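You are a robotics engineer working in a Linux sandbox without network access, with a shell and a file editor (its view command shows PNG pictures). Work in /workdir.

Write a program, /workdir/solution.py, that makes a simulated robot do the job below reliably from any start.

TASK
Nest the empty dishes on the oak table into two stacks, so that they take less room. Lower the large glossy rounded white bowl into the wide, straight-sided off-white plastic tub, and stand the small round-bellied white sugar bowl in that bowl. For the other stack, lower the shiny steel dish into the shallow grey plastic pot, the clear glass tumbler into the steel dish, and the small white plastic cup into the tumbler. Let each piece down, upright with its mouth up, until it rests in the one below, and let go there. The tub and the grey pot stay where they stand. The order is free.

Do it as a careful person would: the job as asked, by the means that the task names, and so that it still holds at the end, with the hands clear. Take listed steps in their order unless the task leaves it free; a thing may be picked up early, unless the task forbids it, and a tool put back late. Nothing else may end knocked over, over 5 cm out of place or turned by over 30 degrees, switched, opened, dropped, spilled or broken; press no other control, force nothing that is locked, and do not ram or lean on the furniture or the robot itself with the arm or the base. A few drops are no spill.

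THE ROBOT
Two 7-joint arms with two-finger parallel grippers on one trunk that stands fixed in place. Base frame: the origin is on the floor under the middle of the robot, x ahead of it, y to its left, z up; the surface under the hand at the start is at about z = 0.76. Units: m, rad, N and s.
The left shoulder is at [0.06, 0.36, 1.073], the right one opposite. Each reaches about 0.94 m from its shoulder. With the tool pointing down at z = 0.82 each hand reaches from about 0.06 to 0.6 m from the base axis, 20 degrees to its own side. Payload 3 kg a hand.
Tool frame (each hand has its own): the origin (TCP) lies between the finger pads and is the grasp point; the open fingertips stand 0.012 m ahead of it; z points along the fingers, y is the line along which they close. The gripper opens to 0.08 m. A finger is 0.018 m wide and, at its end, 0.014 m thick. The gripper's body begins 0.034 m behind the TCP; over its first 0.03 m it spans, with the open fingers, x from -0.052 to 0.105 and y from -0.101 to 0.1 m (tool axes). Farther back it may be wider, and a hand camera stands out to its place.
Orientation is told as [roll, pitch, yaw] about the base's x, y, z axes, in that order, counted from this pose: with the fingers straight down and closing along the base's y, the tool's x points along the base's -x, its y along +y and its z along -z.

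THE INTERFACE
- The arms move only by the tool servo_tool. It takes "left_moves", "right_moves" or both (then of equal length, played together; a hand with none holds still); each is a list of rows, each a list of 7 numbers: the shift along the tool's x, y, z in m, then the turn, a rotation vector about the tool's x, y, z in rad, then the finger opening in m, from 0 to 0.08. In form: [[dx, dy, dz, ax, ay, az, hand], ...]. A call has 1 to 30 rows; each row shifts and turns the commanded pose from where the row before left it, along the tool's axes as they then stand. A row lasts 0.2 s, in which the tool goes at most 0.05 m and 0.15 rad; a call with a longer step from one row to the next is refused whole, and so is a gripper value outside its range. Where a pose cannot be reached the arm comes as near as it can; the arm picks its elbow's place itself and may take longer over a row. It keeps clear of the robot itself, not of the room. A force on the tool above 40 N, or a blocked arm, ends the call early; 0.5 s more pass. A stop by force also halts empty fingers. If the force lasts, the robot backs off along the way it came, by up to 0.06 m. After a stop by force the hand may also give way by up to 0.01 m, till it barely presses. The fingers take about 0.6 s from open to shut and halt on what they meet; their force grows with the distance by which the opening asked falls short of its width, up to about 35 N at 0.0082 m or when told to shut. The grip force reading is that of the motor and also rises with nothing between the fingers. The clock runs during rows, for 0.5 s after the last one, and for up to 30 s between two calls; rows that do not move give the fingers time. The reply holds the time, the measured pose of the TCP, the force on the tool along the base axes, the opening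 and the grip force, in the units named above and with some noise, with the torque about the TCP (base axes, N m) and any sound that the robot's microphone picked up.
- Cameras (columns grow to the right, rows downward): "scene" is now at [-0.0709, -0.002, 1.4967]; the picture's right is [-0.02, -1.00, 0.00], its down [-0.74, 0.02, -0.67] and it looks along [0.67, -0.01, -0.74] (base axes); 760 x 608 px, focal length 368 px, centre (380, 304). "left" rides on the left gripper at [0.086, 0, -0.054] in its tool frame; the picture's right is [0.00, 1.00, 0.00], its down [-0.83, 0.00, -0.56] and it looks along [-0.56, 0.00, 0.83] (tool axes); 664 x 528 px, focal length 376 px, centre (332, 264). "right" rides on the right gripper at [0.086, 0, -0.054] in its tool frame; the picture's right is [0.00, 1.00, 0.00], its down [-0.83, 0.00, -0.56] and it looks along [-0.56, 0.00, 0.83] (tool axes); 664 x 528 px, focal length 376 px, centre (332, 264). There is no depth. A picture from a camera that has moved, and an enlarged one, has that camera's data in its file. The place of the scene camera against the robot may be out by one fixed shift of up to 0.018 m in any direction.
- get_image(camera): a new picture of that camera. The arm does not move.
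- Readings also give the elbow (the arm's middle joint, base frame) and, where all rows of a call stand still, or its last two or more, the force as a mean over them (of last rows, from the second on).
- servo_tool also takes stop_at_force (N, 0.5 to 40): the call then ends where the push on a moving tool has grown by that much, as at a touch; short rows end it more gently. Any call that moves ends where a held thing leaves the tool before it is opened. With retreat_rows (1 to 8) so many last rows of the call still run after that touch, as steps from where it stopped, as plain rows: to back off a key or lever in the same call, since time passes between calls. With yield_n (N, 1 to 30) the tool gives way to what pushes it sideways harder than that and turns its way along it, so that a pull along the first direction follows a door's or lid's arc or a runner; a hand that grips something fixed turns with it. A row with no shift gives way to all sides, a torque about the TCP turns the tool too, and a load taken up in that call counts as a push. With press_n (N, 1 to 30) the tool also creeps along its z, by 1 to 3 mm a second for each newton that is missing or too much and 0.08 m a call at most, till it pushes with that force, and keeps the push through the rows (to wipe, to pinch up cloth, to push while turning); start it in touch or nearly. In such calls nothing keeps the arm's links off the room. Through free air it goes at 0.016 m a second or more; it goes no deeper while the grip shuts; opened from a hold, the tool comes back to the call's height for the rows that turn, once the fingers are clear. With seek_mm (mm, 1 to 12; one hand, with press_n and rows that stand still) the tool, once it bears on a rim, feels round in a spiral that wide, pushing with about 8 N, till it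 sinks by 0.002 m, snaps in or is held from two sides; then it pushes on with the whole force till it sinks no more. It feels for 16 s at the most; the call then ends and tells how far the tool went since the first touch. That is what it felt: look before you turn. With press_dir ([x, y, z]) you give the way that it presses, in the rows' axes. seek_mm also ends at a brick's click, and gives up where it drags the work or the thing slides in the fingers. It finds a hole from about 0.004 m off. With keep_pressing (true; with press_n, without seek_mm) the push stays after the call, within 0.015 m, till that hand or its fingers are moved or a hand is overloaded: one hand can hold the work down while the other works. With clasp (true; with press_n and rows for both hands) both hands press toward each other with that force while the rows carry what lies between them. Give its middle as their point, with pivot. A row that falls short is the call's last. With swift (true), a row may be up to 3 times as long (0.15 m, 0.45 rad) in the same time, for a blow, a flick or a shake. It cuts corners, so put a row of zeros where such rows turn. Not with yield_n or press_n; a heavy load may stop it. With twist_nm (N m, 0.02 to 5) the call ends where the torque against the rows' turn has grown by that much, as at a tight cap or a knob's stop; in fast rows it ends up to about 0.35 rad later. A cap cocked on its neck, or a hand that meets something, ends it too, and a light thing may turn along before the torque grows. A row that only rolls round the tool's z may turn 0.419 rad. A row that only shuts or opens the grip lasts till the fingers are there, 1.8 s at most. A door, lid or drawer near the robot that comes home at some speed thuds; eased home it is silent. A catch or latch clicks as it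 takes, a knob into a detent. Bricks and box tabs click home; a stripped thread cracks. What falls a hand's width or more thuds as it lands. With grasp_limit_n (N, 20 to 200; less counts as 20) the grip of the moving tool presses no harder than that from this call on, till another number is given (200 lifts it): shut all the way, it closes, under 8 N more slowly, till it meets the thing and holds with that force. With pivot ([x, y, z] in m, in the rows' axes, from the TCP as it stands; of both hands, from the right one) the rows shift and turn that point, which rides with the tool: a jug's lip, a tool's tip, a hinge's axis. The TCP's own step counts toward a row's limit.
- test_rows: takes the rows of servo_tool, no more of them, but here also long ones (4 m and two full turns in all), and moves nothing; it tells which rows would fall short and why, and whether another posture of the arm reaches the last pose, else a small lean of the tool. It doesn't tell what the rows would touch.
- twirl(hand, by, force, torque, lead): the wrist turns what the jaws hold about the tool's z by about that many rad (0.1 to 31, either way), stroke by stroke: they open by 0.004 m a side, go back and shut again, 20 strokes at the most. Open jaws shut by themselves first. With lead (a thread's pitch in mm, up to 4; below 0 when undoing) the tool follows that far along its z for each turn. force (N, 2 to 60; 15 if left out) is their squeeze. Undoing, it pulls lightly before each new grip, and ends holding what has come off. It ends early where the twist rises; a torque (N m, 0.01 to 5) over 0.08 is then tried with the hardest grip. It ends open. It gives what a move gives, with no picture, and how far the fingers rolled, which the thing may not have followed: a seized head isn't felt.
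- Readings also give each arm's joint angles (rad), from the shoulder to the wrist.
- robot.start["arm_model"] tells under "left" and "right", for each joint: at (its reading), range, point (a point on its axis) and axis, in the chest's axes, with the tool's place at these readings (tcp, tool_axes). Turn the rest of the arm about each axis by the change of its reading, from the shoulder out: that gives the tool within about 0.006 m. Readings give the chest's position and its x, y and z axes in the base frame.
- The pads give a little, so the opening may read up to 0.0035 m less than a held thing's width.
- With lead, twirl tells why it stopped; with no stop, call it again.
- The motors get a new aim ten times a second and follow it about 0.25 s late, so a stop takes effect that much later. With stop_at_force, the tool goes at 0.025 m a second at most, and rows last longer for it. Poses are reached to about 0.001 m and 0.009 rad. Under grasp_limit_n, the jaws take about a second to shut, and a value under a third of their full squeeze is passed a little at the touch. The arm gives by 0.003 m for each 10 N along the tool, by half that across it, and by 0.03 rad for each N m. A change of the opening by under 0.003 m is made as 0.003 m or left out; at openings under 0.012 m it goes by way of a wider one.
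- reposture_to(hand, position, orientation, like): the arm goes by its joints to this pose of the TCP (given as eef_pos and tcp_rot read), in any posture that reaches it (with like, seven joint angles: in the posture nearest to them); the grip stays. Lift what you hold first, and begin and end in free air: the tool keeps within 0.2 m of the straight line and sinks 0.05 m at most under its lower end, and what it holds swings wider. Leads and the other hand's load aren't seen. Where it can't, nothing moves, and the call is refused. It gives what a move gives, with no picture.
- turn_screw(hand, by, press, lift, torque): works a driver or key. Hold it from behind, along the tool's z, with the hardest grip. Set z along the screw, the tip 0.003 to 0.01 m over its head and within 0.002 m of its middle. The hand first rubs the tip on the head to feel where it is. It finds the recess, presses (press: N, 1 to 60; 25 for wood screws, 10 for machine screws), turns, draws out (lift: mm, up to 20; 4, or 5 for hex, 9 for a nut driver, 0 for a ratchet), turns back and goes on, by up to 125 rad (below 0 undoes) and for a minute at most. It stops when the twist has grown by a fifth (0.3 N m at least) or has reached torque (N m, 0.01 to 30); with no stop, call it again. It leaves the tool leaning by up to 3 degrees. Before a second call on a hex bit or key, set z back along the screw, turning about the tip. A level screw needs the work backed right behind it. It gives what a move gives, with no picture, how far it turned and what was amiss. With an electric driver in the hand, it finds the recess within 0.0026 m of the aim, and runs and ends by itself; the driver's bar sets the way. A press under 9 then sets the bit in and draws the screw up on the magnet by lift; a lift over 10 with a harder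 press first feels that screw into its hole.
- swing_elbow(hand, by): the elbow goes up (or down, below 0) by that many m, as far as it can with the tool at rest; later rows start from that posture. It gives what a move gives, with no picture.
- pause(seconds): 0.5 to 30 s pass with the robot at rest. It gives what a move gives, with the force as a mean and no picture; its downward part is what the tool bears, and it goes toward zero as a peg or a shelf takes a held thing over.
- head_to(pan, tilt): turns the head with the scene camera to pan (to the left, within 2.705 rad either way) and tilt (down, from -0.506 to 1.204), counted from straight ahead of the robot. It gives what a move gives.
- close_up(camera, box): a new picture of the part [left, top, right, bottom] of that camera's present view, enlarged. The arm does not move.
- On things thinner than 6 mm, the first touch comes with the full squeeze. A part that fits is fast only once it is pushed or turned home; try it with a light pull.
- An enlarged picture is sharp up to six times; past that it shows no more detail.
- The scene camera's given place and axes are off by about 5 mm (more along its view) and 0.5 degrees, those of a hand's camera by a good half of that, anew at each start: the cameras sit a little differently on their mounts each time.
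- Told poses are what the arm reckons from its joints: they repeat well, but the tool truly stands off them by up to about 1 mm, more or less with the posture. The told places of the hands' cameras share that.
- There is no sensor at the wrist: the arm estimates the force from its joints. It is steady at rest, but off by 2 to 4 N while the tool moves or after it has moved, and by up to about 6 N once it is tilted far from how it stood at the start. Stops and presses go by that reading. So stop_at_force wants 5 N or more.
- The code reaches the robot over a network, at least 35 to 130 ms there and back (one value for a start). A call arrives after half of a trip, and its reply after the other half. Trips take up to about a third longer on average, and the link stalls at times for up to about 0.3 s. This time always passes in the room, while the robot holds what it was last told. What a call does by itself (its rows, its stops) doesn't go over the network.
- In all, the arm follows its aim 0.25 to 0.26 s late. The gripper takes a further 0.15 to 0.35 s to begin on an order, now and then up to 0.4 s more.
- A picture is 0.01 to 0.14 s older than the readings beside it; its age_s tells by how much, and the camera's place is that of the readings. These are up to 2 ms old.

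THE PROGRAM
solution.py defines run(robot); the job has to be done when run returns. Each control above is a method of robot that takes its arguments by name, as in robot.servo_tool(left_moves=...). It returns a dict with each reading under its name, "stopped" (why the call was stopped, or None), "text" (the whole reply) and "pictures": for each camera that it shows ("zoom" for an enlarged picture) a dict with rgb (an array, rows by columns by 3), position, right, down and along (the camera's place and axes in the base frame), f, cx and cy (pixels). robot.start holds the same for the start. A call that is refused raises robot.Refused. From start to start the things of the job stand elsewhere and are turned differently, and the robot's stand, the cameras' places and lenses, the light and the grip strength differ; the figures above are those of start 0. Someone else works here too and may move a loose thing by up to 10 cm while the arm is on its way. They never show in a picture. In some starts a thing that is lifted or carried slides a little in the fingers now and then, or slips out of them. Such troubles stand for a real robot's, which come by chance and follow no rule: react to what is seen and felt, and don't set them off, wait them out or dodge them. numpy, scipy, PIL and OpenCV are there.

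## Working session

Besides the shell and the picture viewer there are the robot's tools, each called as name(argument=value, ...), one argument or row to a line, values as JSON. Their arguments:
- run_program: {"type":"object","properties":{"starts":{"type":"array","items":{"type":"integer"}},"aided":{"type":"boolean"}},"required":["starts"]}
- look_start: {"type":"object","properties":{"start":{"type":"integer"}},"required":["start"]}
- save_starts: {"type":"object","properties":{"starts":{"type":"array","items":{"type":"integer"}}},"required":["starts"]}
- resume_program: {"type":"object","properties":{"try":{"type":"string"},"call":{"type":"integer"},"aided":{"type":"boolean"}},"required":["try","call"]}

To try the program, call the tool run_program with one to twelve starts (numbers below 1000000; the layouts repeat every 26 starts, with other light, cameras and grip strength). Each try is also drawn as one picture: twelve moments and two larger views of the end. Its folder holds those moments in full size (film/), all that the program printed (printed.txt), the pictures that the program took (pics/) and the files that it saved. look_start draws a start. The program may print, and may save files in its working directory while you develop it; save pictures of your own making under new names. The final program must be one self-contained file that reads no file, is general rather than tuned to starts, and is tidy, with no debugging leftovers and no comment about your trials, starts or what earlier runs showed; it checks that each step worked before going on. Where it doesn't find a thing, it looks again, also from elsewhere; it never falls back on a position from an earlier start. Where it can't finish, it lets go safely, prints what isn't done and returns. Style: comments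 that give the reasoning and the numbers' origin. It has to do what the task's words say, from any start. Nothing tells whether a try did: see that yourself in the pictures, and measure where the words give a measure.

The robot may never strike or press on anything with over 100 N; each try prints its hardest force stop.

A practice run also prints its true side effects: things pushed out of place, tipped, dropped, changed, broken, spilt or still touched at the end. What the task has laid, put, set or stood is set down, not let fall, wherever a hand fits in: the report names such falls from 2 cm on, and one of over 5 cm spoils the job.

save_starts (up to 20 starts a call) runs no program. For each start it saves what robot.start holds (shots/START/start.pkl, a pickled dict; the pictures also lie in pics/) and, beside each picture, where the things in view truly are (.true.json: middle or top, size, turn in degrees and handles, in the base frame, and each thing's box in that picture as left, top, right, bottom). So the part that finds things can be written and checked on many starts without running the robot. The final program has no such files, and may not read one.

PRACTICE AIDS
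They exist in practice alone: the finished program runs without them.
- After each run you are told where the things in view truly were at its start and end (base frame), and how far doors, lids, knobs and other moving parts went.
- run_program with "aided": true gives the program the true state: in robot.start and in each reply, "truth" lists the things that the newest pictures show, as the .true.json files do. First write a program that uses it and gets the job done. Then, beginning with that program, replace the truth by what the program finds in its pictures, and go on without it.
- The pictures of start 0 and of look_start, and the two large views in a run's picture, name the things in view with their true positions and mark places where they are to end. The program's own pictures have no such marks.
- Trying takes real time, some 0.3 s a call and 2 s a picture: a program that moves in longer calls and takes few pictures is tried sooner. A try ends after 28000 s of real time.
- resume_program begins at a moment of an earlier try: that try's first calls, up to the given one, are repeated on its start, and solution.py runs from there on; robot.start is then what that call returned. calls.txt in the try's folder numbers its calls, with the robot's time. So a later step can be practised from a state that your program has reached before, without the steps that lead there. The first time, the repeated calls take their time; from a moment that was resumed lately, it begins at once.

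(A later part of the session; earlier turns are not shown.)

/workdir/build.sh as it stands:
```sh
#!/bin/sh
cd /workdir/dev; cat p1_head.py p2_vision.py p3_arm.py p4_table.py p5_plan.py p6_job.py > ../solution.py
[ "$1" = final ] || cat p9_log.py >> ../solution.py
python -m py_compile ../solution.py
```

```bash
cd /workdir && sed -n 260,620p solution.py
```

```text
def support(views, dish, pose, body=True):
    """How well the pictures bear out the dish's visible edges: about 0.5 for the dish, under 0.3 for other things."""
    found = seen = 0.0
    for view in views:
        agreement, visible = view.agreement(dish, pose[None], body)
        found, seen = found + agreement.sum(), seen + visible.sum()
    return found / max(seen, 40.0)


def plainest_fit(views, dish, guess, narrow, wide, body=True):
    """A pose and its support. Rounded lips show several edges, so the fit with the wider doubt has to win clearly."""
    poses = [fit(views, dish, guess, np.array(doubt), body) for doubt in (narrow, wide)]
    supports = [support(views, dish, pose, body) for pose in poses]
    pick = int(supports[1] > supports[0] + 0.08)
    return poses[pick], supports[pick]


def rim_peaks(views, dish, height, xs, ys, count):
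    """The likeliest places of the dish's rim on a grid, best first."""
    evidence, shown = np.sum([view.rim_map(dish, height, xs, ys) for view in views], axis=0)
    score = evidence / (shown + 0.4)      # a glimpse of a rim counts less than a full view
    gx, gy = np.meshgrid(xs, ys)
    peaks = []
    for _ in range(count):
        best = np.unravel_index(score.argmax(), score.shape)
        peaks.append(np.array([gx[best], gy[best], height, 0.0, 0.0]))
        score[np.hypot(gx - gx[best], gy - gy[best]) < 0.02] = -1
    return peaks


def sightings(views, dish, pose, slack):
    """The dish fitted in each view by itself, so that a camera's own error doesn't count against it."""
    found = []
    for view in views:
        shown = view.shown(dish, pose)
        if shown > 0.5:
            own = fit([view], dish, pose, [slack, slack, slack, 0, 0])
            found.append((view, own, support([view], dish, own), shown))
    return found


def calibrate(mounts, seen):
    """Corrects the cameras' mounts so that all sightings agree; returns the dishes' places that go with it.

    `seen` maps each dish to its first guess and its sightings. The rims' heights are known, and the hands
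    look from several sides, so a camera's offset shows as a disagreement that turns with the hand.
    """
    names = list(mounts)
    doubt = np.array([MOUNT_DOUBT[name] for name in names])

    def errors(values):
        trial = dict(zip(names, values[:doubt.size].reshape(doubt.shape) * doubt))
        rows = [values[:doubt.size]]
        for (guess, found), shift in zip(seen.values(), values[doubt.size:].reshape(-1, 2)):
            middle = guess[:3] + np.r_[shift * 0.001, 0]
            for view, own, *_ in found:
                name = next(name for name in names if mounts[name] is view.mount)
                rows.append((view.project(middle, trial[name]) - view.project(own[:3])) / 0.5)   # fits hold to 0.5 px
        return np.concatenate(rows)

    first = np.r_[(np.array([mounts[name] for name in names]) / doubt).ravel(), np.zeros(2 * len(seen))]
    values = least_squares(errors, first, loss="soft_l1", f_scale=1.5).x
    for name, mount in zip(names, values[:doubt.size].reshape(doubt.shape) * doubt):
        mounts[name][:] = mount
    return {dish: guess + np.r_[shift * 0.001, 0, 0, 0]
            for (dish, (guess, _)), shift in zip(seen.items(), values[doubt.size:].reshape(-1, 2))}


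# How far each camera may be off (shift along its right, down and view; turn about them), from the robot's data.
MOUNT_DOUBT = {"scene": [0.011, 0.011, 0.014, 0.009, 0.009, 0.009],
               "left": [0.003, 0.003, 0.005, 0.005, 0.005, 0.005],
               "right": [0.003, 0.003, 0.005, 0.005, 0.005, 0.005]}


def finger_solids(place, axes, opening):
    """Both fingers as convex point sets: 0.014 m thick at the pad, cranked 0.013 m outward towards the palm."""
    section = ((0, 0.012), (0.014, 0.012), (0, -0.006), (0.027, -0.026), (0.027, -0.04), (0.008, -0.04))
    return [place + np.array([[x, side * (opening / 2 + y), z] for y, z in section for x in (-0.012, 0.012)]) @ axes.T
            for side in (-1, 1)]


# ---------------------------------------------------------------- the arms
# A tool's pose is [x, y, z, roll, pitch, yaw], as the robot tells it. Turning the yaw alone keeps a held dish level.

def axes_of(pose):
    angles = np.asarray(pose)[..., 3:]
    return (Rotation.from_euler("xyz", angles.reshape(-1, 3)).as_matrix() * [-1, 1, -1]).reshape(angles.shape + (3,))


def at_height(pose, z):
    pose = np.array(pose, float)
    pose[..., 2] = z
    return pose


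def swung(pose, rotation, about, to):
    """The tool's pose after what it holds is turned about a point, and that point is taken to another place."""
    angles = Rotation.from_matrix(rotation @ axes_of(pose) * [-1, 1, -1]).as_euler("xyz")
    angles[2] += 2 * np.pi * np.round((pose[5] - angles[2]) / (2 * np.pi))
    return np.r_[to + rotation @ (pose[:3] - about), angles]


def rows_along(poses, opening):
    """The servo's rows that lead from each pose to the next."""
    axes = axes_of(poses)
    shifts = np.einsum("nji,nj->ni", axes[:-1], np.diff(poses[:, :3], axis=0))
    turns = Rotation.from_matrix(axes[:-1].transpose(0, 2, 1) @ axes[1:]).as_rotvec()
    return np.column_stack([shifts, turns, np.full(len(shifts), opening)]).tolist()


class Arm:
    def __init__(self, robot, side):
        self.robot, self.side = robot, side
        model, chest = robot.start["arm_model"][side], np.array(robot.start["chest axes"])
        self.zero = np.array(model["at"])
        self.low, self.high = np.array(model["range"]).T
        self.points = np.array(model["point"]) @ chest + robot.start["chest position"]
        self.axes = np.array(model["axis"]) @ chest
        self.axes /= np.linalg.norm(self.axes, axis=1)[:, None]
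        self.tcp = np.array(model["tcp"]) @ chest + robot.start["chest position"]
        self.tool = Rotation.from_matrix((np.array(model["tool_axes"]) @ chest).T).as_matrix()
        self.upright = np.array([0.0, -0.5, 0.0, 2.28, 0.0, 1.6, 0.0])      # the parked arm, with its elbow over the shoulder
        self.asked = 0.08
        self.take(robot.start, 0.0)

    def take(self, reply, yaw):
        """Notes the readings, with the yaw counted on past half a turn so that it lies near `yaw`."""
        self.pose = np.r_[reply[self.side + "_eef_pos"], reply[self.side + "_tcp_rot"]]
        self.pose[5] += 2 * np.pi * np.round((yaw - self.pose[5]) / (2 * np.pi))
        self.joints = np.array(reply[self.side + "_joint angles"])
        self.opening = reply[self.side + "_opening"]

    def move(self, goal, pace=0.04, touch=None):
        """Goes straight to a pose at `pace` m a row, eased at both ends. With `touch` (N), tells if it met something."""
        gap = goal - self.pose
        count = int(np.ceil(max(np.linalg.norm(gap[:3]) / pace, np.abs(gap[3:]).sum() / 0.14, 0.1))) + 2
        steps = np.minimum(np.minimum(np.arange(1, count + 1), np.arange(count, 0, -1)), 3)
        poses = self.pose + np.outer(np.r_[0, steps.cumsum()] / steps.sum(), gap)
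        guard = {"stop_at_force": touch} if touch else {}
        for first in range(0, count, 30):
            part = poses[first:first + 31]
            reply = self.robot.servo_tool(**{self.side + "_moves": rows_along(part, self.asked)}, **guard)
            self.take(reply, part[:, 5].mean())
            if reply["stopped"]:
                if touch:
                    return True
                raise Setback(f"the {self.side} hand was stopped: {reply['stopped']}")
        miss = np.abs(self.pose - goal)
        if miss[:3].max() > 0.006 or miss[3:].max() > 0.05:      # poses are normally reached to 0.001 m and 0.009 rad
            raise Setback(f"the {self.side} hand fell short of its aim")
        return False

    def grip(self, opening):
        self.asked = opening
        self.take(self.robot.servo_tool(**{self.side + "_moves": [[0, 0, 0, 0, 0, 0, opening]]}), self.pose[5])

    def tidy_posture(self):
        """Round trips of the tool wind the elbow inward, into the scene camera's view; this stands it upright again."""
        if max(abs(self.joints[[0, 2]] - self.upright[[0, 2]])) > 0.3:
            reply = self.robot.reposture_to(hand=self.side, position=self.pose[:3].tolist(),
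                                            orientation=self.pose[3:].tolist(), like=self.upright.tolist())
            self.take(reply, self.pose[5])

    def can_follow(self, poses):
        """The robot's own word on a path; it also knows where the arm would meet the trunk."""
        return "fall short" not in self.robot.test_rows(**{self.side + "_moves": rows_along(poses, self.asked)})["text"]

    def forward(self, joints):
        """For many postures at once: the tool's place and axes, and each joint's point and axis."""
        turned, shift = np.tile(np.eye(3), (len(joints), 1, 1)), 0.0
        points, axes = [], []
        for point, axis, angles in zip(self.points, self.axes, (joints - self.zero).T):
            points.append(turned @ point + shift)
            axes.append(turned @ axis)
            cross = np.cross(np.eye(3), axis)
            turned = turned @ (np.eye(3) + np.multiply.outer(np.sin(angles), cross)
                               + np.multiply.outer(1 - np.cos(angles), cross @ cross))
            shift = points[-1] - turned @ point
        return turned @ self.tcp + shift, turned @ self.tool, np.stack(points, 1), np.stack(axes, 1)

    def rehearse(self, paths):
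        """Follows many paths in thought, with the least joint motion, as the arm itself does.

        Returns how near each path takes a joint to its end (rad; below 0 if the tool falls behind), and the
        joints' points along it.
        """
        joints = np.tile(self.joints, (len(paths), 1))
        low = self.low.copy()
        low[3] = 0.6      # the elbow is straight at 0.47 rad, and the tool is hard to steer near there
        margin, skeleton = np.full(len(paths), np.inf), []
        for poses in paths.transpose(1, 0, 2):
            wanted = axes_of(poses)
            for _ in range(2):
                place, axes, points, spins = self.forward(joints)
                error = np.hstack([poses[:, :3] - place,
                                   Rotation.from_matrix(wanted @ axes.transpose(0, 2, 1)).as_rotvec()])
                levers = np.concatenate([np.cross(spins, place[:, None] - points), spins], 2)
                weights = np.linalg.solve(levers.transpose(0, 2, 1) @ levers + 1e-4 * np.eye(6), error[..., None])
                joints = np.clip(joints + (levers @ weights)[..., 0], self.low, self.high)
            margin = np.minimum(margin, np.minimum(joints - low, self.high - joints).min(1))
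            margin[np.linalg.norm(error[:, :3], axis=1) > 0.02] = -1
            skeleton.append(points)
        return margin, np.stack(skeleton, 1)


# ---------------------------------------------------------------- what stands on the table

CELL = 0.01
CORNER = np.array([0.1, -0.75, TABLE])      # the space that the hands can reach, in cells from this corner
CELLS = (110, 145, 50)


class Table:
    """Where the dishes are, which of them are nested, and what else takes up room."""

    def __init__(self):
        self.poses = {}
        self.nested = set()
        self.clutter = None      # for each cell, the distance to the nearest other thing
        self.inland = None       # for each cell of the top, the distance to the end of the bare oak

    def seat(self, dish):
        """Where a dish rests in the one below it."""
        below = BELOW[dish]
        return standing(dish, self.poses[below], self.poses[below][2] - below.height + dish.seat)

    def inside(self, dish, pose):
        """Whether a dish at this pose has its foot in another one."""
        return self.room(pose[:3] - dish.height * UP, [dish], clutter=False) < 0

    def map_clutter(self, scene, views):
        """Whatever isn't oak, paper or a dish is a thing; it reaches up to where some camera sees oak past it."""
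        cells = CORNER + CELL * np.moveaxis(np.indices(CELLS[:2] + (18,)), 0, -1)      # the tallest thing is 0.16 m
        dishes = [body_of(dish, pose, 0.006) for dish, pose in self.poses.items()]
        oak = other = 0
        for view in views + [scene]:
            pixels = view.project(cells)
            seen = sample(view.without(dishes).seen, pixels) > 0.9
            light, warmth = np.moveaxis(sample(cv2.GaussianBlur(view.tones, (0, 0), 1), pixels), -1, 0)
            warm = warmth > 0.68 * np.percentile(view.tones[..., 1], 90)      # a wall that mirrors oak reaches 0.6 of it
            oak, other = oak + (seen & warm), other + (seen & ~warm)
        bare = ((oak > 0) & (oak >= other))[..., 0]
        # The scene camera, which has no glare, shows the sheets of paper as the only wide areas of the brightest white.
        light = light[..., 0] * seen[..., 0]
        white = light > 0.3 * np.median(light[bare & seen[..., 0]]) + 0.7 * np.percentile(light, 98.5)
        paper = binary_dilation(binary_opening(white, np.ones((4, 4))), np.ones((7, 7)))
        # The tub stands at the table's right edge. The open carton beyond it has the oak's colour and so can't be
        # carved out; its flap comes to 0.12 m behind the tub's middle and rises to 1.07 m.
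        solid, bare = np.zeros(CELLS, bool), binary_opening(bare, np.ones((5, 5)))
        if TUB in self.poses:
            x, y, z = np.round((np.r_[self.poses[TUB][:2] + [0.11, -0.02], 1.08] - CORNER) / CELL).astype(int)
            solid[x:, :y, :z] = True
            bare[:, :y - 3], bare[x, y - 3] = False, True
        corners = cv2.boxPoints(cv2.minAreaRect(np.argwhere(bare)[:, ::-1].astype(np.float32)))
        top = cv2.fillConvexPoly(np.zeros(CELLS[:2], np.uint8), corners.round().astype(np.int32), 1)
        self.inland = CELL * distance_transform_edt(top & ~paper)
        things = ((other > 0) & (oak == 0))[..., 0] & ~paper & (distance_transform_edt(top) > 1)
        things = binary_opening(things & (self.room(cells[..., 0, :], clutter=False) > 0.015), np.ones((2, 2)))
        solid[..., :18] |= np.logical_and.accumulate((oak == 0) & things[..., None], axis=2)
        self.clutter = CELL * (distance_transform_edt(~solid) - 0.5)

    def free_spots(self, dish):
        """Places on the top where the dish would stand with 0.05 m to spare all round."""
        spots = (CORNER + CELL * np.moveaxis(np.indices(CELLS[:2] + (1,)), 0, -1))[::4, ::4, 0]
        room = np.minimum(self.room(spots + 0.02 * UP, but=[dish]), self.inland[::4, ::4])
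        return [standing(dish, xy) for xy in spots[room > dish.radius + 0.05]]

    def room(self, points, but=(), clutter=True):
        """How far each point is from the clutter and from the dishes, other than `but`."""
        gap = np.full(points.shape[:-1], 1.0)
        if clutter:
            gap = map_coordinates(self.clutter, np.moveaxis((points - CORNER) / CELL, -1, 0), order=1, mode="nearest")
        for dish, pose in self.poses.items():
            if dish not in but:
                out = np.hypot(points[..., 0] - pose[0], points[..., 1] - pose[1]) - dish.radius
                over = points[..., 2] - pose[2]
                gap = np.minimum(gap, np.where((out > 0) & (over > 0), np.hypot(out, over), np.maximum(out, over)))
        return gap


# ---------------------------------------------------------------- choosing the hand, the grip and the way

HIGH = 0.97      # with the tool here, the whole hand clears the tallest thing (0.92 m) however it leans
PARK = np.array([0.40, 0.45, 1.17, 0.0, 0.25, 0.0])      # the left hand's; out of the scene camera's way
PINCH_LEAN = 0.135      # the slope of the bowl's wall
# Leaning the tool adds up to 0.11 m to the reach. Past 0.55 rad the fingers' cranks bear on a rim, so that is a last
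# resort, and only for the sugar bowl, whose neck keeps it on the pads.
PITCHES = (0, -0.2, 0.2, -0.38, 0.38, -0.55, 0.55, -0.75, 0.75, 0.9)
# The underside of the gripper's body in the tool's axes: palm, cable block and camera, then the arm's last link.
HAND = np.vstack([[[x, y, z] for x in np.linspace(*xs, 5) for y in np.linspace(-half, half, count)] for xs, half, count, z in
                  (((-0.03, 0.03), 0.102, 11, -0.034), ((-0.054, -0.03), 0.017, 3, -0.046), ((0.03, 0.11), 0.022, 3, -0.046))]
                 + [0.075 * circle(16) - 0.11 * UP])
FINGERS = np.array([[x, side * y, z] for x in (-0.01, 0.01) for side in (-1, 1) for y, z in ((0.034, 0.012), (0.047, -0.026))])


def mirrored(pose, side):
    return pose * [1, SIDE[side], 1, SIDE[side], 1, SIDE[side]]


def gripping(dish, pose, angles):
    """The tool's pose that holds a dish, for the tool's roll, pitch and yaw.

    The nested dishes leave no room for fingers between them, so the small ones are held from inside, by spreading
    the fingers with their tips 0.015 m below the rim. The bowl is too wide for that and is pinched by its wall.
    """
    angles = np.asarray(angles, float)
    roll, pitch, yaw = np.moveaxis(angles, -1, 0)[..., None]
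    axes = axes_of(np.concatenate([0 * angles, angles], -1))
    if dish is BOWL:
        inward = np.sign(roll) * np.concatenate([-np.sin(yaw), np.cos(yaw), 0 * yaw], -1)
        offset = -0.0807 * inward - 0.008 * UP
    else:
        # The pads' middle, 0.0045 m ahead of the TCP, goes on the dish's axis; a leaning pad's upper corner stays
        # out of the dish, as the finger widens there.
        offset = (0.005 * np.abs(np.sin(pitch)) - 0.0075) * UP - 0.0045 * axes[..., 2]
    return np.concatenate([pose[:3] + offset @ lean_of(pose).T, angles], -1)


def gate(parked, low):
    """Between the parked hand and a pose low over the table, it stays above the carton for most of the way."""
    return at_height(0.25 * parked + 0.75 * low, 1.13)


def through(stops, counts):
    """Paths through the stops (each an array of poses, one for each path), with so many steps from each to the next."""
    stops = np.broadcast_arrays(*stops)
    return np.concatenate([np.linspace(a, b, n + 1, axis=1)[:, 1:] for a, b, n in zip(stops, stops[1:], counts)], 1)


def placed(points, poses):
    """Points given in the tool's axes, with the tool at these poses."""
    return poses[..., None, :3] + points @ np.swapaxes(axes_of(poses), -1, -2)


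def want_of(room, ample, least):
    """A cost that is 0 with ample room, grows as room gets scarce, and forbids less than the least."""
    return np.where(room < least, np.inf, np.clip((ample - room) / (ample - least), 0, 1) ** 2)


@dataclass
class Route:
    arm: Arm
    take: np.ndarray      # the tool's roll, pitch and yaw where it takes the dish
    yaw: float            # its yaw where it sets the dish down
    lift: float           # how high the dish's foot is carried
    cost: float


def route_costs(arm, table, dish, paths):
    """What speaks against each path: joints near their ends, and little room round the hand and the wrist."""
    margin, skeleton = arm.rehearse(paths)
    own = next(stack[:stack.index(dish) + 1] for stack in STACKS if dish in stack)
    hand = placed(HAND, paths)
    # The forearm and the wrist are about 0.065 m thick round the line from the elbow to 0.2 m behind the tool.
    links = np.concatenate([np.linspace(skeleton[:, :, 3], skeleton[:, :, 4], 5, axis=2), placed(-0.2 * UP[None], paths)], 2)
    room = np.minimum(table.room(hand, own).min((1, 2)), table.room(links).min((1, 2)) - 0.065)
    if dish is BOWL:
        room = np.minimum(room, table.room(placed(FINGERS, paths), own).min((1, 2)))
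    snug = table.room(hand, [dish], clutter=False).min((1, 2))      # over the bowl, the palm has only 0.009 m
    return want_of(margin, 0.5, 0.06) + 2 * want_of(room, 0.04, 0.006) + want_of(snug, 0.009, 0.005)
```

```bash
cd /workdir && sed -n 620,1000p solution.py
```

```text
def routes(arm, table, dish, start, goal):
    """Ways for this hand to take a dish at `start` and set it down at `goal`, best first."""
    # The tool's roll and pitch have to stay while the dish is held, or it would lean too.
    leans = [(roll, pitch) for roll in ((-PINCH_LEAN, PINCH_LEAN) if dish is BOWL else (0,))
             for pitch in PITCHES[:{BOWL: 3, SUGAR: 10}.get(dish, 7)]]
    yaws = np.arange(-4.0, 3.01, 0.2)
    angles = np.array([[*lean, yaw] for lean in leans for yaw in yaws])
    ends = []
    for pose in (start, goal):
        low = gripping(dish, pose, angles)
        ends.append(route_costs(arm, table, dish, through([arm.pose, gate(arm.pose, low), at_height(low, HIGH), low], (9, 3, 2))))
        ends[-1] = ends[-1].reshape(len(leans), -1) + 0.02 * np.abs(yaws)
    if dish is BOWL:      # it may have to be turned by half a flat either way in the tub
        ends[1] = maximum_filter1d(ends[1], 3)
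    pairs = ends[0][:, :, None] + ends[1][:, None] + 0.05 * np.abs(yaws[:, None] - yaws)
    pitches = np.abs(np.array(leans)[:, 1, None, None])
    pairs += 2 * pitches + 1.5 * (pitches > 0.55)
    best = [index for index in zip(*np.unravel_index(np.argsort(pairs, None)[:120], pairs.shape)) if pairs[index] < np.inf]
    if not best:
        return []
    lift = carrying_height(table, dish, start, goal)
    found = [Route(arm, np.r_[leans[lean], yaws[first]], yaws[last], lift + more, pairs[lean, first, last] + 10 * more)
             for lean, first, last in best for more in (0, 0.04)]
    stops = np.array([route_stops(route, dish, start, goal) for route in found])
    paths = through(np.moveaxis(stops, 1, 0), (9, 3, 2, 2, 14, 2, 2))
    for route, stop, path, cost in zip(found, stops, paths, route_costs(arm, table, dish, paths)):
        load = (body_of(dish, start) - stop[3, :3]) @ axes_of(stop[3])
        route.cost += cost + want_of(table.room(placed(load, path[17:30]), [dish]).min(), 0.02, 0.01)
        route.cost += 20 * max(route.lift - 0.9, 0)      # a higher way is one over other things, where a slip would do harm
    return sorted((route for route in found if route.cost < np.inf), key=lambda route: route.cost)


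def carrying_height(table, dish, start, goal):
    """How high the dish's foot has to pass to clear everything by 0.025 m: no higher, in case it slips."""
    lifts = np.arange(start[2] - dish.height + 0.025, 0.97, 0.005)
    load = np.vstack([body_of(dish, standing(dish, xy, 0)) for xy in np.linspace(start[:2], goal[:2], 20)[1:]])
    room = table.room(load + lifts[:, None, None] * UP, [dish]).min(1)
    return lifts[np.argmax(room > min(0.025, room.max() - 0.002))]


def route_stops(route, dish, start, goal):
    """The tool's poses: parked, on its way, high over the dish, holding it, lifted, over the goal, down there, and high again."""
    take, give = gripping(dish, start, route.take), gripping(dish, goal, np.r_[route.take[:2], route.yaw])
    carry = take[2] + route.lift - (start[2] - dish.height)
    return [route.arm.pose, gate(route.arm.pose, take), at_height(take, HIGH), take, at_height(take, carry),
            at_height(give, carry), give, at_height(give, HIGH)]


def best_route(arms, table, dish, start, goal):
    found = sorted((route for arm in arms for route in routes(arm, table, dish, start, goal)), key=lambda route: route.cost)
    for route in found[:40:4]:
        stops = [stop[None] for stop in route_stops(route, dish, start, goal)]
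        if route.arm.can_follow(np.vstack([route.arm.pose, through(stops, (8, 3, 1, 1, 12, 1, 1))[0]])):
            return route
    return None


def route_to_nest(arms, table, dish):
    """The route to the dish's seat, or else to a free spot from where there is a better one; and that spot, if any.

    A far dish is only reached with a leaning tool or by the other hand, and has to be taken anew on the way.
    """
    start, seat = table.poses[dish], table.seat(dish)
    best = best_route(arms, table, dish, start, seat), None
    cost = best[0].cost if best[0] else np.inf
    # Both hands reach best about 0.55 m ahead of the trunk.
    spots = sorted(table.free_spots(dish),
                   key=lambda spot: np.hypot(spot[0] - 0.55, spot[1]) + 0.3 * np.linalg.norm(spot[:2] - start[:2]))
    for spot in spots[:24:3]:
        if cost < 2:
            break
        first = best_route(arms, table, dish, start, spot)
        second = first and first.cost + 1 < cost and best_route(arms, table, dish, spot, seat)
        if second and first.cost + second.cost + 1 < cost:      # the extra handling counts 1
            best, cost = (first, spot), first.cost + second.cost + 1
    if best[0] is None:
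        raise Setback(f"no hand can take the {dish.name} to the {BELOW[dish].name}")
    return best


# ---------------------------------------------------------------- the job

# Where the left hand looks from (the right one mirrors it): parked, over the near side, across, and over the far side.
OUTLOOKS = np.array([PARK, [0.38, 0.20, 1.17, 0, 0.4, 0.1], [0.60, 0.20, 1.17, 0, 0.3, -1.4], [0.67, 0.14, 1.17, 0, 0.25, 0.1]])
SURE = 0.29      # the least support that counts as having seen a dish
STILL_THERE = 0.2      # close up, its rim is partly white on white, but there is nothing else to mistake for it
TOUCH = 6      # N; the force reading is off by up to 4 N while the tool moves


class Job:
    def __init__(self, robot):
        self.robot = robot
        self.arms = [Arm(robot, side) for side in SIDE]
        self.mounts = {name: np.zeros(6) for name in MOUNT_DOUBT}
        self.table = Table()
        self.surveys = 0
        self.tries = dict.fromkeys(BELOW, 0)
        self.lifted = set()      # only these can have got into their seats

    def run(self):
        """Works until a survey shows both stacks complete, or three in a row show nothing worth another try."""
        self.robot.head_to(pan=0.0, tilt=0.85)
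        idle = 0
        while idle < 3:
            idle += 1
            try:
                self.survey()
                if not self.undone():
                    return
                while dish := self.next_dish():
                    idle = 0
                    self.tries[dish] += 1
                    self.nest(dish)
            except (Setback, self.robot.Refused) as setback:
                print(f"Looking again: {setback}.")

    def undone(self):
        return [dish for dish in BELOW if dish not in self.table.nested]

    def in_place(self, dish):
        return dish in self.table.nested or dish not in BELOW and dish in self.table.poses

    def next_dish(self):
        """Of the dishes whose seat is ready, the one tried least often, so that one stack doesn't hold up the other."""
        ready = [dish for dish in self.undone()
                 if dish in self.table.poses and self.in_place(BELOW[dish]) and self.tries[dish] < 5]
        return min(ready, key=self.tries.get, default=None)

    # Looking

    def hand_view(self, arm, scale=1.0):
        picture = self.robot.get_image(camera=arm.side)["pictures"][arm.side]
        return View(picture, self.mounts[arm.side], finger_solids(arm.pose[:3], axes_of(arm.pose), arm.opening), scale)

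    def scene_view(self):
        """The part of the table within the arms' reach, enlarged."""
        whole = View(self.robot.get_image(camera="scene")["pictures"]["scene"], np.zeros(6))
        corners = whole.project(np.array([[x, y, TABLE + z] for x in (0.3, 1.0) for y in (-0.56, 0.56) for z in (0, 0.1)]))
        box = np.r_[corners.min(0) - 5, corners.max(0) + 25].clip(0, whole.tones.shape[1::-1] * 2)
        picture = self.robot.close_up(camera="scene", box=box.astype(int).tolist())["pictures"]["zoom"]
        return View(picture, self.mounts["scene"])

    def confirm(self, views, dish, guess, doubt, least=SURE):
        """The dish's pose if it is seen near the guess, else None. Inside another, it shows only its mouth."""
        body = not self.table.inside(dish, guess)
        pose = fit(views, dish, guess, np.array(doubt), body)
        return pose if support(views, dish, pose, body) > least else None

    def survey(self):
        """Looks over the whole table from the head and both hands; each time from slightly other places."""
        table, views = self.table, []
        shift = np.array([0.03, 0.04, 0, 0, 0, 0.3]) * (0, 1, -1)[self.surveys % 3]
        self.surveys += 1
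        for arm in self.arms:
            self.park(arm)
        scene = self.scene_view()
        for arm in self.arms:
            for outlook in OUTLOOKS:
                arm.move(mirrored(outlook + shift, arm.side))
                views.append(self.hand_view(arm))
            self.park(arm)
        for stack in STACKS:
            self.review(views + [scene], stack)
        self.search(scene, views, [dish for dish in DISHES if dish not in table.poses])
        table.map_clutter(scene, views)

    def review(self, views, stack):
        """Forgets the dishes that aren't where they were, unless they are seen in their seats."""
        table = self.table
        for dish in reversed(stack):
            if dish in table.poses:
                pose = self.confirm(views, dish, table.poses[dish], (0.004, 0.004, 0.002, 0.02, 0.02))
                if pose is None:
                    del table.poses[dish]
                    table.nested.discard(dish)
                else:
                    table.poses[dish][:2] = pose[:2]
            if dish not in table.poses and dish in self.lifted and self.in_place(BELOW[dish]):
                self.check_seat(views, dish)
            if dish in table.poses and table.inside(dish, table.poses[dish]):
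                return      # the top of a stack hides the dishes under it, and vouches for them

    def search(self, scene, views, dishes):
        """Finds dishes anywhere on the top; each place goes to the dish that fits it best."""
        xs, ys = np.arange(0.15, 1.02, 0.002), np.arange(-0.62, 0.62, 0.002)
        offers, seen = [], {}
        for dish in dishes:
            for peak in rim_peaks(views, dish, TABLE + dish.height, xs, ys, 4):
                found = sightings(views, dish, peak, 0.004)
                if found:
                    pose = standing(dish, np.median([own for _, own, _, _ in found], axis=0))
                    found += sightings([scene], dish, pose, 0.012)
                    _, _, supports, shown = zip(*found)
                    offers.append((np.dot(supports, shown) / (sum(shown) + 0.3), dish, pose, found))
        for score, dish, pose, found in sorted(offers, key=lambda offer: -offer[0]):
            if score > SURE and dish not in seen and self.table.room(pose[:3] - dish.height * UP, clutter=False) > 0.5 * dish.rim:
                seen[dish] = pose, [sighting for sighting in found if sighting[2] > SURE]
                self.table.poses[dish] = pose
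        if len(seen) >= 4:      # fewer dishes don't pin the cameras down
            poses = calibrate(self.mounts, seen)
            for dish, pose in poses.items():
                seen[dish] = pose, [sighting for sighting in sightings(views + [scene], dish, pose, 0.0015) if sighting[2] > SURE]
            self.table.poses.update(calibrate(self.mounts, seen))

    def check_seat(self, views, dish):
        """Notes a dish that is seen in the one below: as nested if it is upright, in the middle and all the way down."""
        seat = self.table.seat(dish)
        pose, shown = plainest_fit(views, dish, seat, [0.004, 0.004, dish.play / 4, 0.005, 0.005],
                                   [0.004, 0.004, 0.01, 0.05, 0.05], body=False)
        miss = pose - seat
        if shown > SURE and miss[2] > -0.02:      # anything deeper is the rim of the dish below
            if np.hypot(*miss[:2]) < 0.015 and miss[2] < dish.play and np.hypot(*miss[3:]) < 0.12:
                self.table.nested.add(dish)
                pose[2:] = pose[2] if dish is BOWL else seat[2], 0, 0      # the others stand on a floor of known height
            self.table.poses[dish] = pose

    def held_pose(self, arm, dish, lever):
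        """How the dish sits in the fingers; `lever` leads from the TCP to where the middle of its rim should be."""
        axes = axes_of(arm.pose)
        swings = axes.T * [[0.012], [0.012], [0.09]]      # the pads settle on the wall, which turns it about the tool's z
        firm = np.block([[np.cross(swings, lever), swings[:, :2]], [0.0015 * axes.T, np.zeros((3, 2))]])
        slid = firm * np.c_[[5, 7, 1, 2, 1, 4]]
        if dish is BOWL:      # from this near, the inner edge of its lip shows too
            dish = replace(dish, rings=((dish.mouth, dish.height),))
        pose, shown = plainest_fit([self.hand_view(arm, 0.45)], dish, np.r_[arm.pose[:3] + lever, 0, 0], firm, slid)
        if shown < STILL_THERE:
            raise Setback(f"the {dish.name} has shifted in the fingers")
        return pose

    # Handling

    def park(self, arm):
        """Straight up from wherever the hand is, then back to its side."""
        parked = mirrored(PARK, arm.side)
        if np.abs(arm.pose - parked).max() > 0.02:
            if arm.pose[2] < HIGH - 0.01:
                arm.move(at_height(arm.pose, HIGH), 0.02)
            if arm.pose[2] < 1.12:
                arm.move(gate(parked, arm.pose))
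            arm.move(parked)
        arm.tidy_posture()

    def nest(self, dish):
        """Takes a dish to its seat, by way of a free spot on the top if need be, and checks from above how it stands."""
        table = self.table
        for _ in range(3):
            route, spot = route_to_nest(self.arms, table, dish)
            arm, origin = route.arm, self.take(route, dish)
            self.lifted.add(dish)
            try:
                self.carry(route, dish, origin, spot)
            except (Setback, self.robot.Refused):
                self.put_back(route, dish, origin)
                raise
            finally:
                self.release(arm, dish)
            arm.move(at_height(arm.pose, HIGH), 0.02)
            if spot is None:
                del table.poses[dish]
                self.check_seat([self.hand_view(arm, 0.6)], dish)
                if dish not in table.nested:
                    table.poses.pop(dish, None)
                    raise Setback(f"the {dish.name} doesn't stand as it should")
                return self.park(arm)
            table.poses[dish] = spot
            self.park(arm)

    def take(self, route, dish):
        """Grips the dish and returns the tool's pose there. It looks before each stage, as the dish may be moved."""
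        arm, table = route.arm, self.table
        arm.grip(dish.loose)
        grip = gripping(dish, table.poses[dish], route.take)
        arm.move(gate(arm.pose, grip))
        arm.move(at_height(grip, HIGH))
        for over, least in ((0.025, SURE), (0.0, STILL_THERE)):      # at 0.025 m the fingertips are still above the rim
            pose = self.confirm([self.hand_view(arm, 0.6)], dish, table.poses[dish], (0.003, 0.003, 0.001, 0, 0), least)
            if pose is None:
                raise Setback(f"the {dish.name} isn't where it was")
            table.poses[dish][:2] = pose[:2]
            grip = gripping(dish, table.poses[dish], route.take)
            if np.hypot(*(grip - arm.pose)[:2]) > 0.003:
                arm.move(at_height(grip, arm.pose[2]), 0.02)
            if arm.move(at_height(grip, grip[2] + over), 0.01, TOUCH + 2):
                raise Setback(f"the hand touched something on its way down to the {dish.name}")
        arm.grip(dish.tight)
        if not self.holds(arm, dish):
            arm.grip(dish.loose)
            raise Setback(f"the fingers missed the {dish.name}")
        return grip

    def holds(self, arm, dish):
        """Fingers that hold something stop short of the opening asked."""
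        return 0.0015 < abs(arm.opening - dish.tight) < abs(dish.loose - dish.tight) - 0.005

    def carry(self, route, dish, origin, spot):
        """Takes the dish to its seat, or to a spot on the top, and lowers it until it rests there."""
        arm, table = route.arm, self.table
        start, goal = table.poses[dish], table.seat(dish) if spot is None else spot
        for stop, pace in zip(route_stops(route, dish, start, goal)[4:6], (0.015, 0.03)):
            arm.move(stop, pace)
            if not self.holds(arm, dish):
                raise Setback(f"the {dish.name} slipped out")
        # The dish and its seat are seen from the same place, so the camera's own error drops out between them.
        held = self.held_pose(arm, dish, axes_of(arm.pose) @ axes_of(origin).T @ (start[:3] - origin[:3]))
        if spot is None:
            below, view = BELOW[dish], self.hand_view(arm, 0.6).without([body_of(dish, held, 0.001)])
            pose = self.confirm([view], below, table.poses[below], (0.002, 0.002, 0, 0, 0))
            if pose is None:
                raise Setback(f"the {below.name} isn't where it was")
            table.poses[below] = pose
            goal = table.seat(dish)
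        level = lean_of(held).T if np.hypot(*held[3:]) > 0.035 else np.eye(3)      # less is the picture's own scatter
        rest = swung(arm.pose, level, held[:3], goal[:3])
        arm.move(at_height(rest, arm.pose[2]), 0.01)
        if dish is BOWL and spot is None:
            self.settle_bowl(arm, rest, goal[:3])
        else:
            self.lower(arm, dish, rest)

    def lower(self, arm, dish, rest):
        """Lets the dish down until it bears on something; returns by how much that is above the tool's pose `rest`."""
        arm.move(at_height(rest, rest[2] + dish.play), 0.01, TOUCH + 3)
        # The force reading swings when the arm reverses, so an early touch only counts once it is felt again.
        for _ in range(3):
            before = arm.pose[2]
            touched = arm.move(at_height(rest, rest[2] - 0.02), 0.002, TOUCH)
            proud = arm.pose[2] - rest[2]
            if proud < 0.003 or before - arm.pose[2] < 0.002:
                break
        if not touched or proud > dish.play:
            raise Setback(f"the {dish.name} didn't come to rest at the right depth")
        return proud

    def settle_bowl(self, arm, rest, middle):
        """Feels for the turn at which the bowl goes deepest into the tub.

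        Their walls bear on each other with 14 flats. Half a flat out of line, the bowl stays 0.016 m proud, and less
        by a parabola on either side. It is lifted clear for each turn, or it would drag the tub round.
        """
        twists = np.linspace(-FLAT / 2, FLAT / 2, 27)
        misfit, twist = np.zeros(len(twists)), 0.0
        proud = self.lower(arm, BOWL, rest)
        for _ in range(3):
            if proud < 0.003:
                return
            misfit += (0.016 * (1 - (2 * ((twists - twist) / FLAT % 1) - 1) ** 2) - proud) ** 2
            twist = twists[misfit.argmin()]
            pose = swung(rest, turn(twist * UP), middle, middle)
            arm.move(at_height(arm.pose, rest[2] + BOWL.play + 0.002), 0.01)
            arm.move(at_height(pose, arm.pose[2]), 0.01)
            proud = self.lower(arm, BOWL, pose)

    def put_back(self, route, dish, origin):
        """Sets a dish that couldn't be placed down where it came from, or, if that way is barred, where it is."""
        arm = route.arm
        height = max(arm.pose[2], origin[2] + route.lift - (self.table.poses[dish][2] - dish.height))
        with suppress(Setback):
            for stop in (arm.pose, origin):
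                if self.holds(arm, dish):
                    arm.move(at_height(stop, height), 0.02)
        if self.holds(arm, dish):
            with suppress(Setback):
                arm.move(at_height(arm.pose, origin[2] - 0.02), 0.003, TOUCH)

    def release(self, arm, dish):
        """After a touch the arm is still sprung by about 0.001 m; that is taken back first, so it doesn't press on the dish."""
        with suppress(Setback):
            arm.move(at_height(arm.pose, arm.pose[2] + 0.001), 0.002)
        arm.grip(dish.loose)


def run(robot):
    job = Job(robot)
    job.run()
    for dish in job.undone():
        print(f"Not done: the {dish.name} isn't in the {BELOW[dish].name}.")
```

```bash
cd /workdir && ./build.sh && python -c "import ast;ast.parse(open('solution.py').read())" && cat dev/p9_log.py | head -80
```

```text
# ---- development logging (not part of the final program)
import pickle, time as _time
_TN={TUB:'plastic tub',BOWL:'bowl',SUGAR:'sugar bowl',POT:'plastic pot',STEEL:'coin dish',TUMBLER:'tumbler',CUP:'plastic cup'}
_S={'truth':{}, 'n':0, 't':0, 'last':{}}
np.set_printoptions(precision=4,suppress=True,linewidth=200)
class _Rob:
    Refused=None
    def __init__(s,r): s._r=r; s.start=r.start; s.Refused=r.Refused
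    def __getattr__(s,k):
        f=getattr(s._r,k)
        def g(**kw):
            r=f(**kw); _S['n']+=1; _S['t']=r.get('t',_S['t']); _S['last']=r
            if k in('get_image','close_up'):
                for x in r.get('truth') or []:
                    if 'centre' in x: _S['truth'][x['name']]=(x,_S['n'])
                    elif x['name']=='white tub': _S['truth']['plastic tub']=(dict(centre=[*x['top'][:2],x['top'][2]-.003+.0375],tilt=0),_S['n'])
                    elif x['name']=='shelf lid': _S['truth']['plastic pot']=(dict(centre=[*x['top'][:2],x['top'][2]-.004+.02],tilt=0),_S['n'])
            return r
        return g
def _err(d,p):
    x,n=_S['truth'].get(_TN.get(d,'bowl'),(None,0))
    if x is None: return ''
    c=p[:3]-lean_of(p)@UP*d.height/2
    return 'err %s tilt %.1f/%s%s'%(np.round((c-x['centre'])*1e3,1),np.degrees(np.hypot(*p[3:])),x['tilt'],'' if n==_S['n'] else ' (old)')
_LF=open('log.txt','w')
def _log(*a): print('[%d %.0fs]'%(_S['n'],_S['t']),*a,flush=True,file=_LF)
def print(*a,**k):
    import builtins; builtins.print(*a,**k)
    if 'file' not in k: builtins.print('>>>',*a,file=_LF,flush=True)
_confirm=Job.confirm
def _c(self,views,dish,guess,doubt,*a):
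    body=self.table.room(guess[:3] - dish.height * UP, [dish], clutter=False) > 0
    p=fit(views,dish,guess,np.array(doubt),body); out=_confirm(self,views,dish,guess,doubt,*a)
    _log('  confirm',dish.name,len(views),'sup %.2f'%support(views,dish,p,body),'shown %.2f'%views[0].shown(dish,p),'d',np.round((p-guess)*1e3,1),_err(dish,p),'' if out is not None else 'NO')
    if len(views)==1:
        v=views[0]; pickle.dump(dict(rgb=v.rgb,seen=v.seen>0,place=v.told_place,axes=v.told_axes,focal=v.focal,centre=v.centre,mount=v.mount.copy(),dish=dish.name,guess=guess,doubt=doubt,body=body,pose=p,truth=_S['truth'].get(_TN[dish])),open('c%03d_%s.pkl'%(_S['n'],dish.name.split()[0]),'wb'))
    return out
Job.confirm=_c
_pf=plainest_fit
def plainest_fit(views,d,g,narrow,wide,body=True):
    global fit
    f0=fit
    def spy(views,d,g,w,*a):
        p=f0(views,d,g,w,*a); v=views[0]; tag='held' if body else 'seat'
        _log('  '+tag,d.name,'sup %.2f'%support(views,d,p,body),'d',np.round((p-g)*1e3,1),_err(d,p))
        if len(views)==1: pickle.dump(dict(rgb=v.rgb,seen=v.seen>0,place=v.told_place,axes=v.told_axes,focal=v.focal,centre=v.centre,mount=v.mount.copy(),dish=d.name,guess=g,doubt=w,body=body,pose=p,truth=_S['truth'].get(_TN.get(d,'bowl'))),open('c%03d_%s_%s.pkl'%(_S['n'],tag,d.name.split()[0]),'wb'))
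        return p
    fit=spy
    try: return _pf(views,d,g,narrow,wide,body)
    finally: fit=f0
_survey=Job.survey
def _s(self):
    _survey(self); _log('survey',{k:np.round(v*1e3).astype(int).tolist() for k,v in self.mounts.items()},'nested',[d.name for d in self.table.nested],'missing',[d.name for d in DISHES if d not in self.table.poses])
    for d,p in self.table.poses.items(): _log('   ',d.name,p[:3],_err(d,p))
    pickle.dump(dict(h=(self.table.clutter<0).sum(2),inland=self.table.inland,poses={d.name:p for d,p in self.table.poses.items()}),open('map%d.pkl'%self.surveys,'wb'))
Job.survey=_s
_move=Arm.move
def _m(self,goal,pace=0.04,touch=None):
    try: out=_move(self,goal,pace,touch)
    except Setback: _log('  MOVE FAILED',goal,self.pose,self.joints,_S['last']['stopped']); raise
    r=_S['last']
    if goal[2]<1.1: _log('  move',self.side[0],np.round(goal,3),'off',np.round((self.pose-goal)[:3]*1e3,1),'F',r[self.side+'_force'],'op',self.opening,'TOUCH' if out else '')
    return out
Arm.move=_m
_grip=Arm.grip
def _g(self,o): _grip(self,o); _log('  grip',o,'->',self.opening,_S['last'][self.side+'_grasp_force'],'F',_S['last'][self.side+'_force'])
Arm.grip=_g
_rtn=route_to_nest
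def route_to_nest(arms,table,dish):
    t=_time.process_time(); r,spot=_rtn(arms,table,dish)
    _log('ROUTE',dish.name,r.arm.side,r.take,'%.1f lift %.3f cost %.2f'%(r.yaw,r.lift,r.cost),spot,'%.1fs'%(_time.process_time()-t),r.arm.joints); return r,spot
_run=run
def run(robot): _run(_Rob(robot))
```

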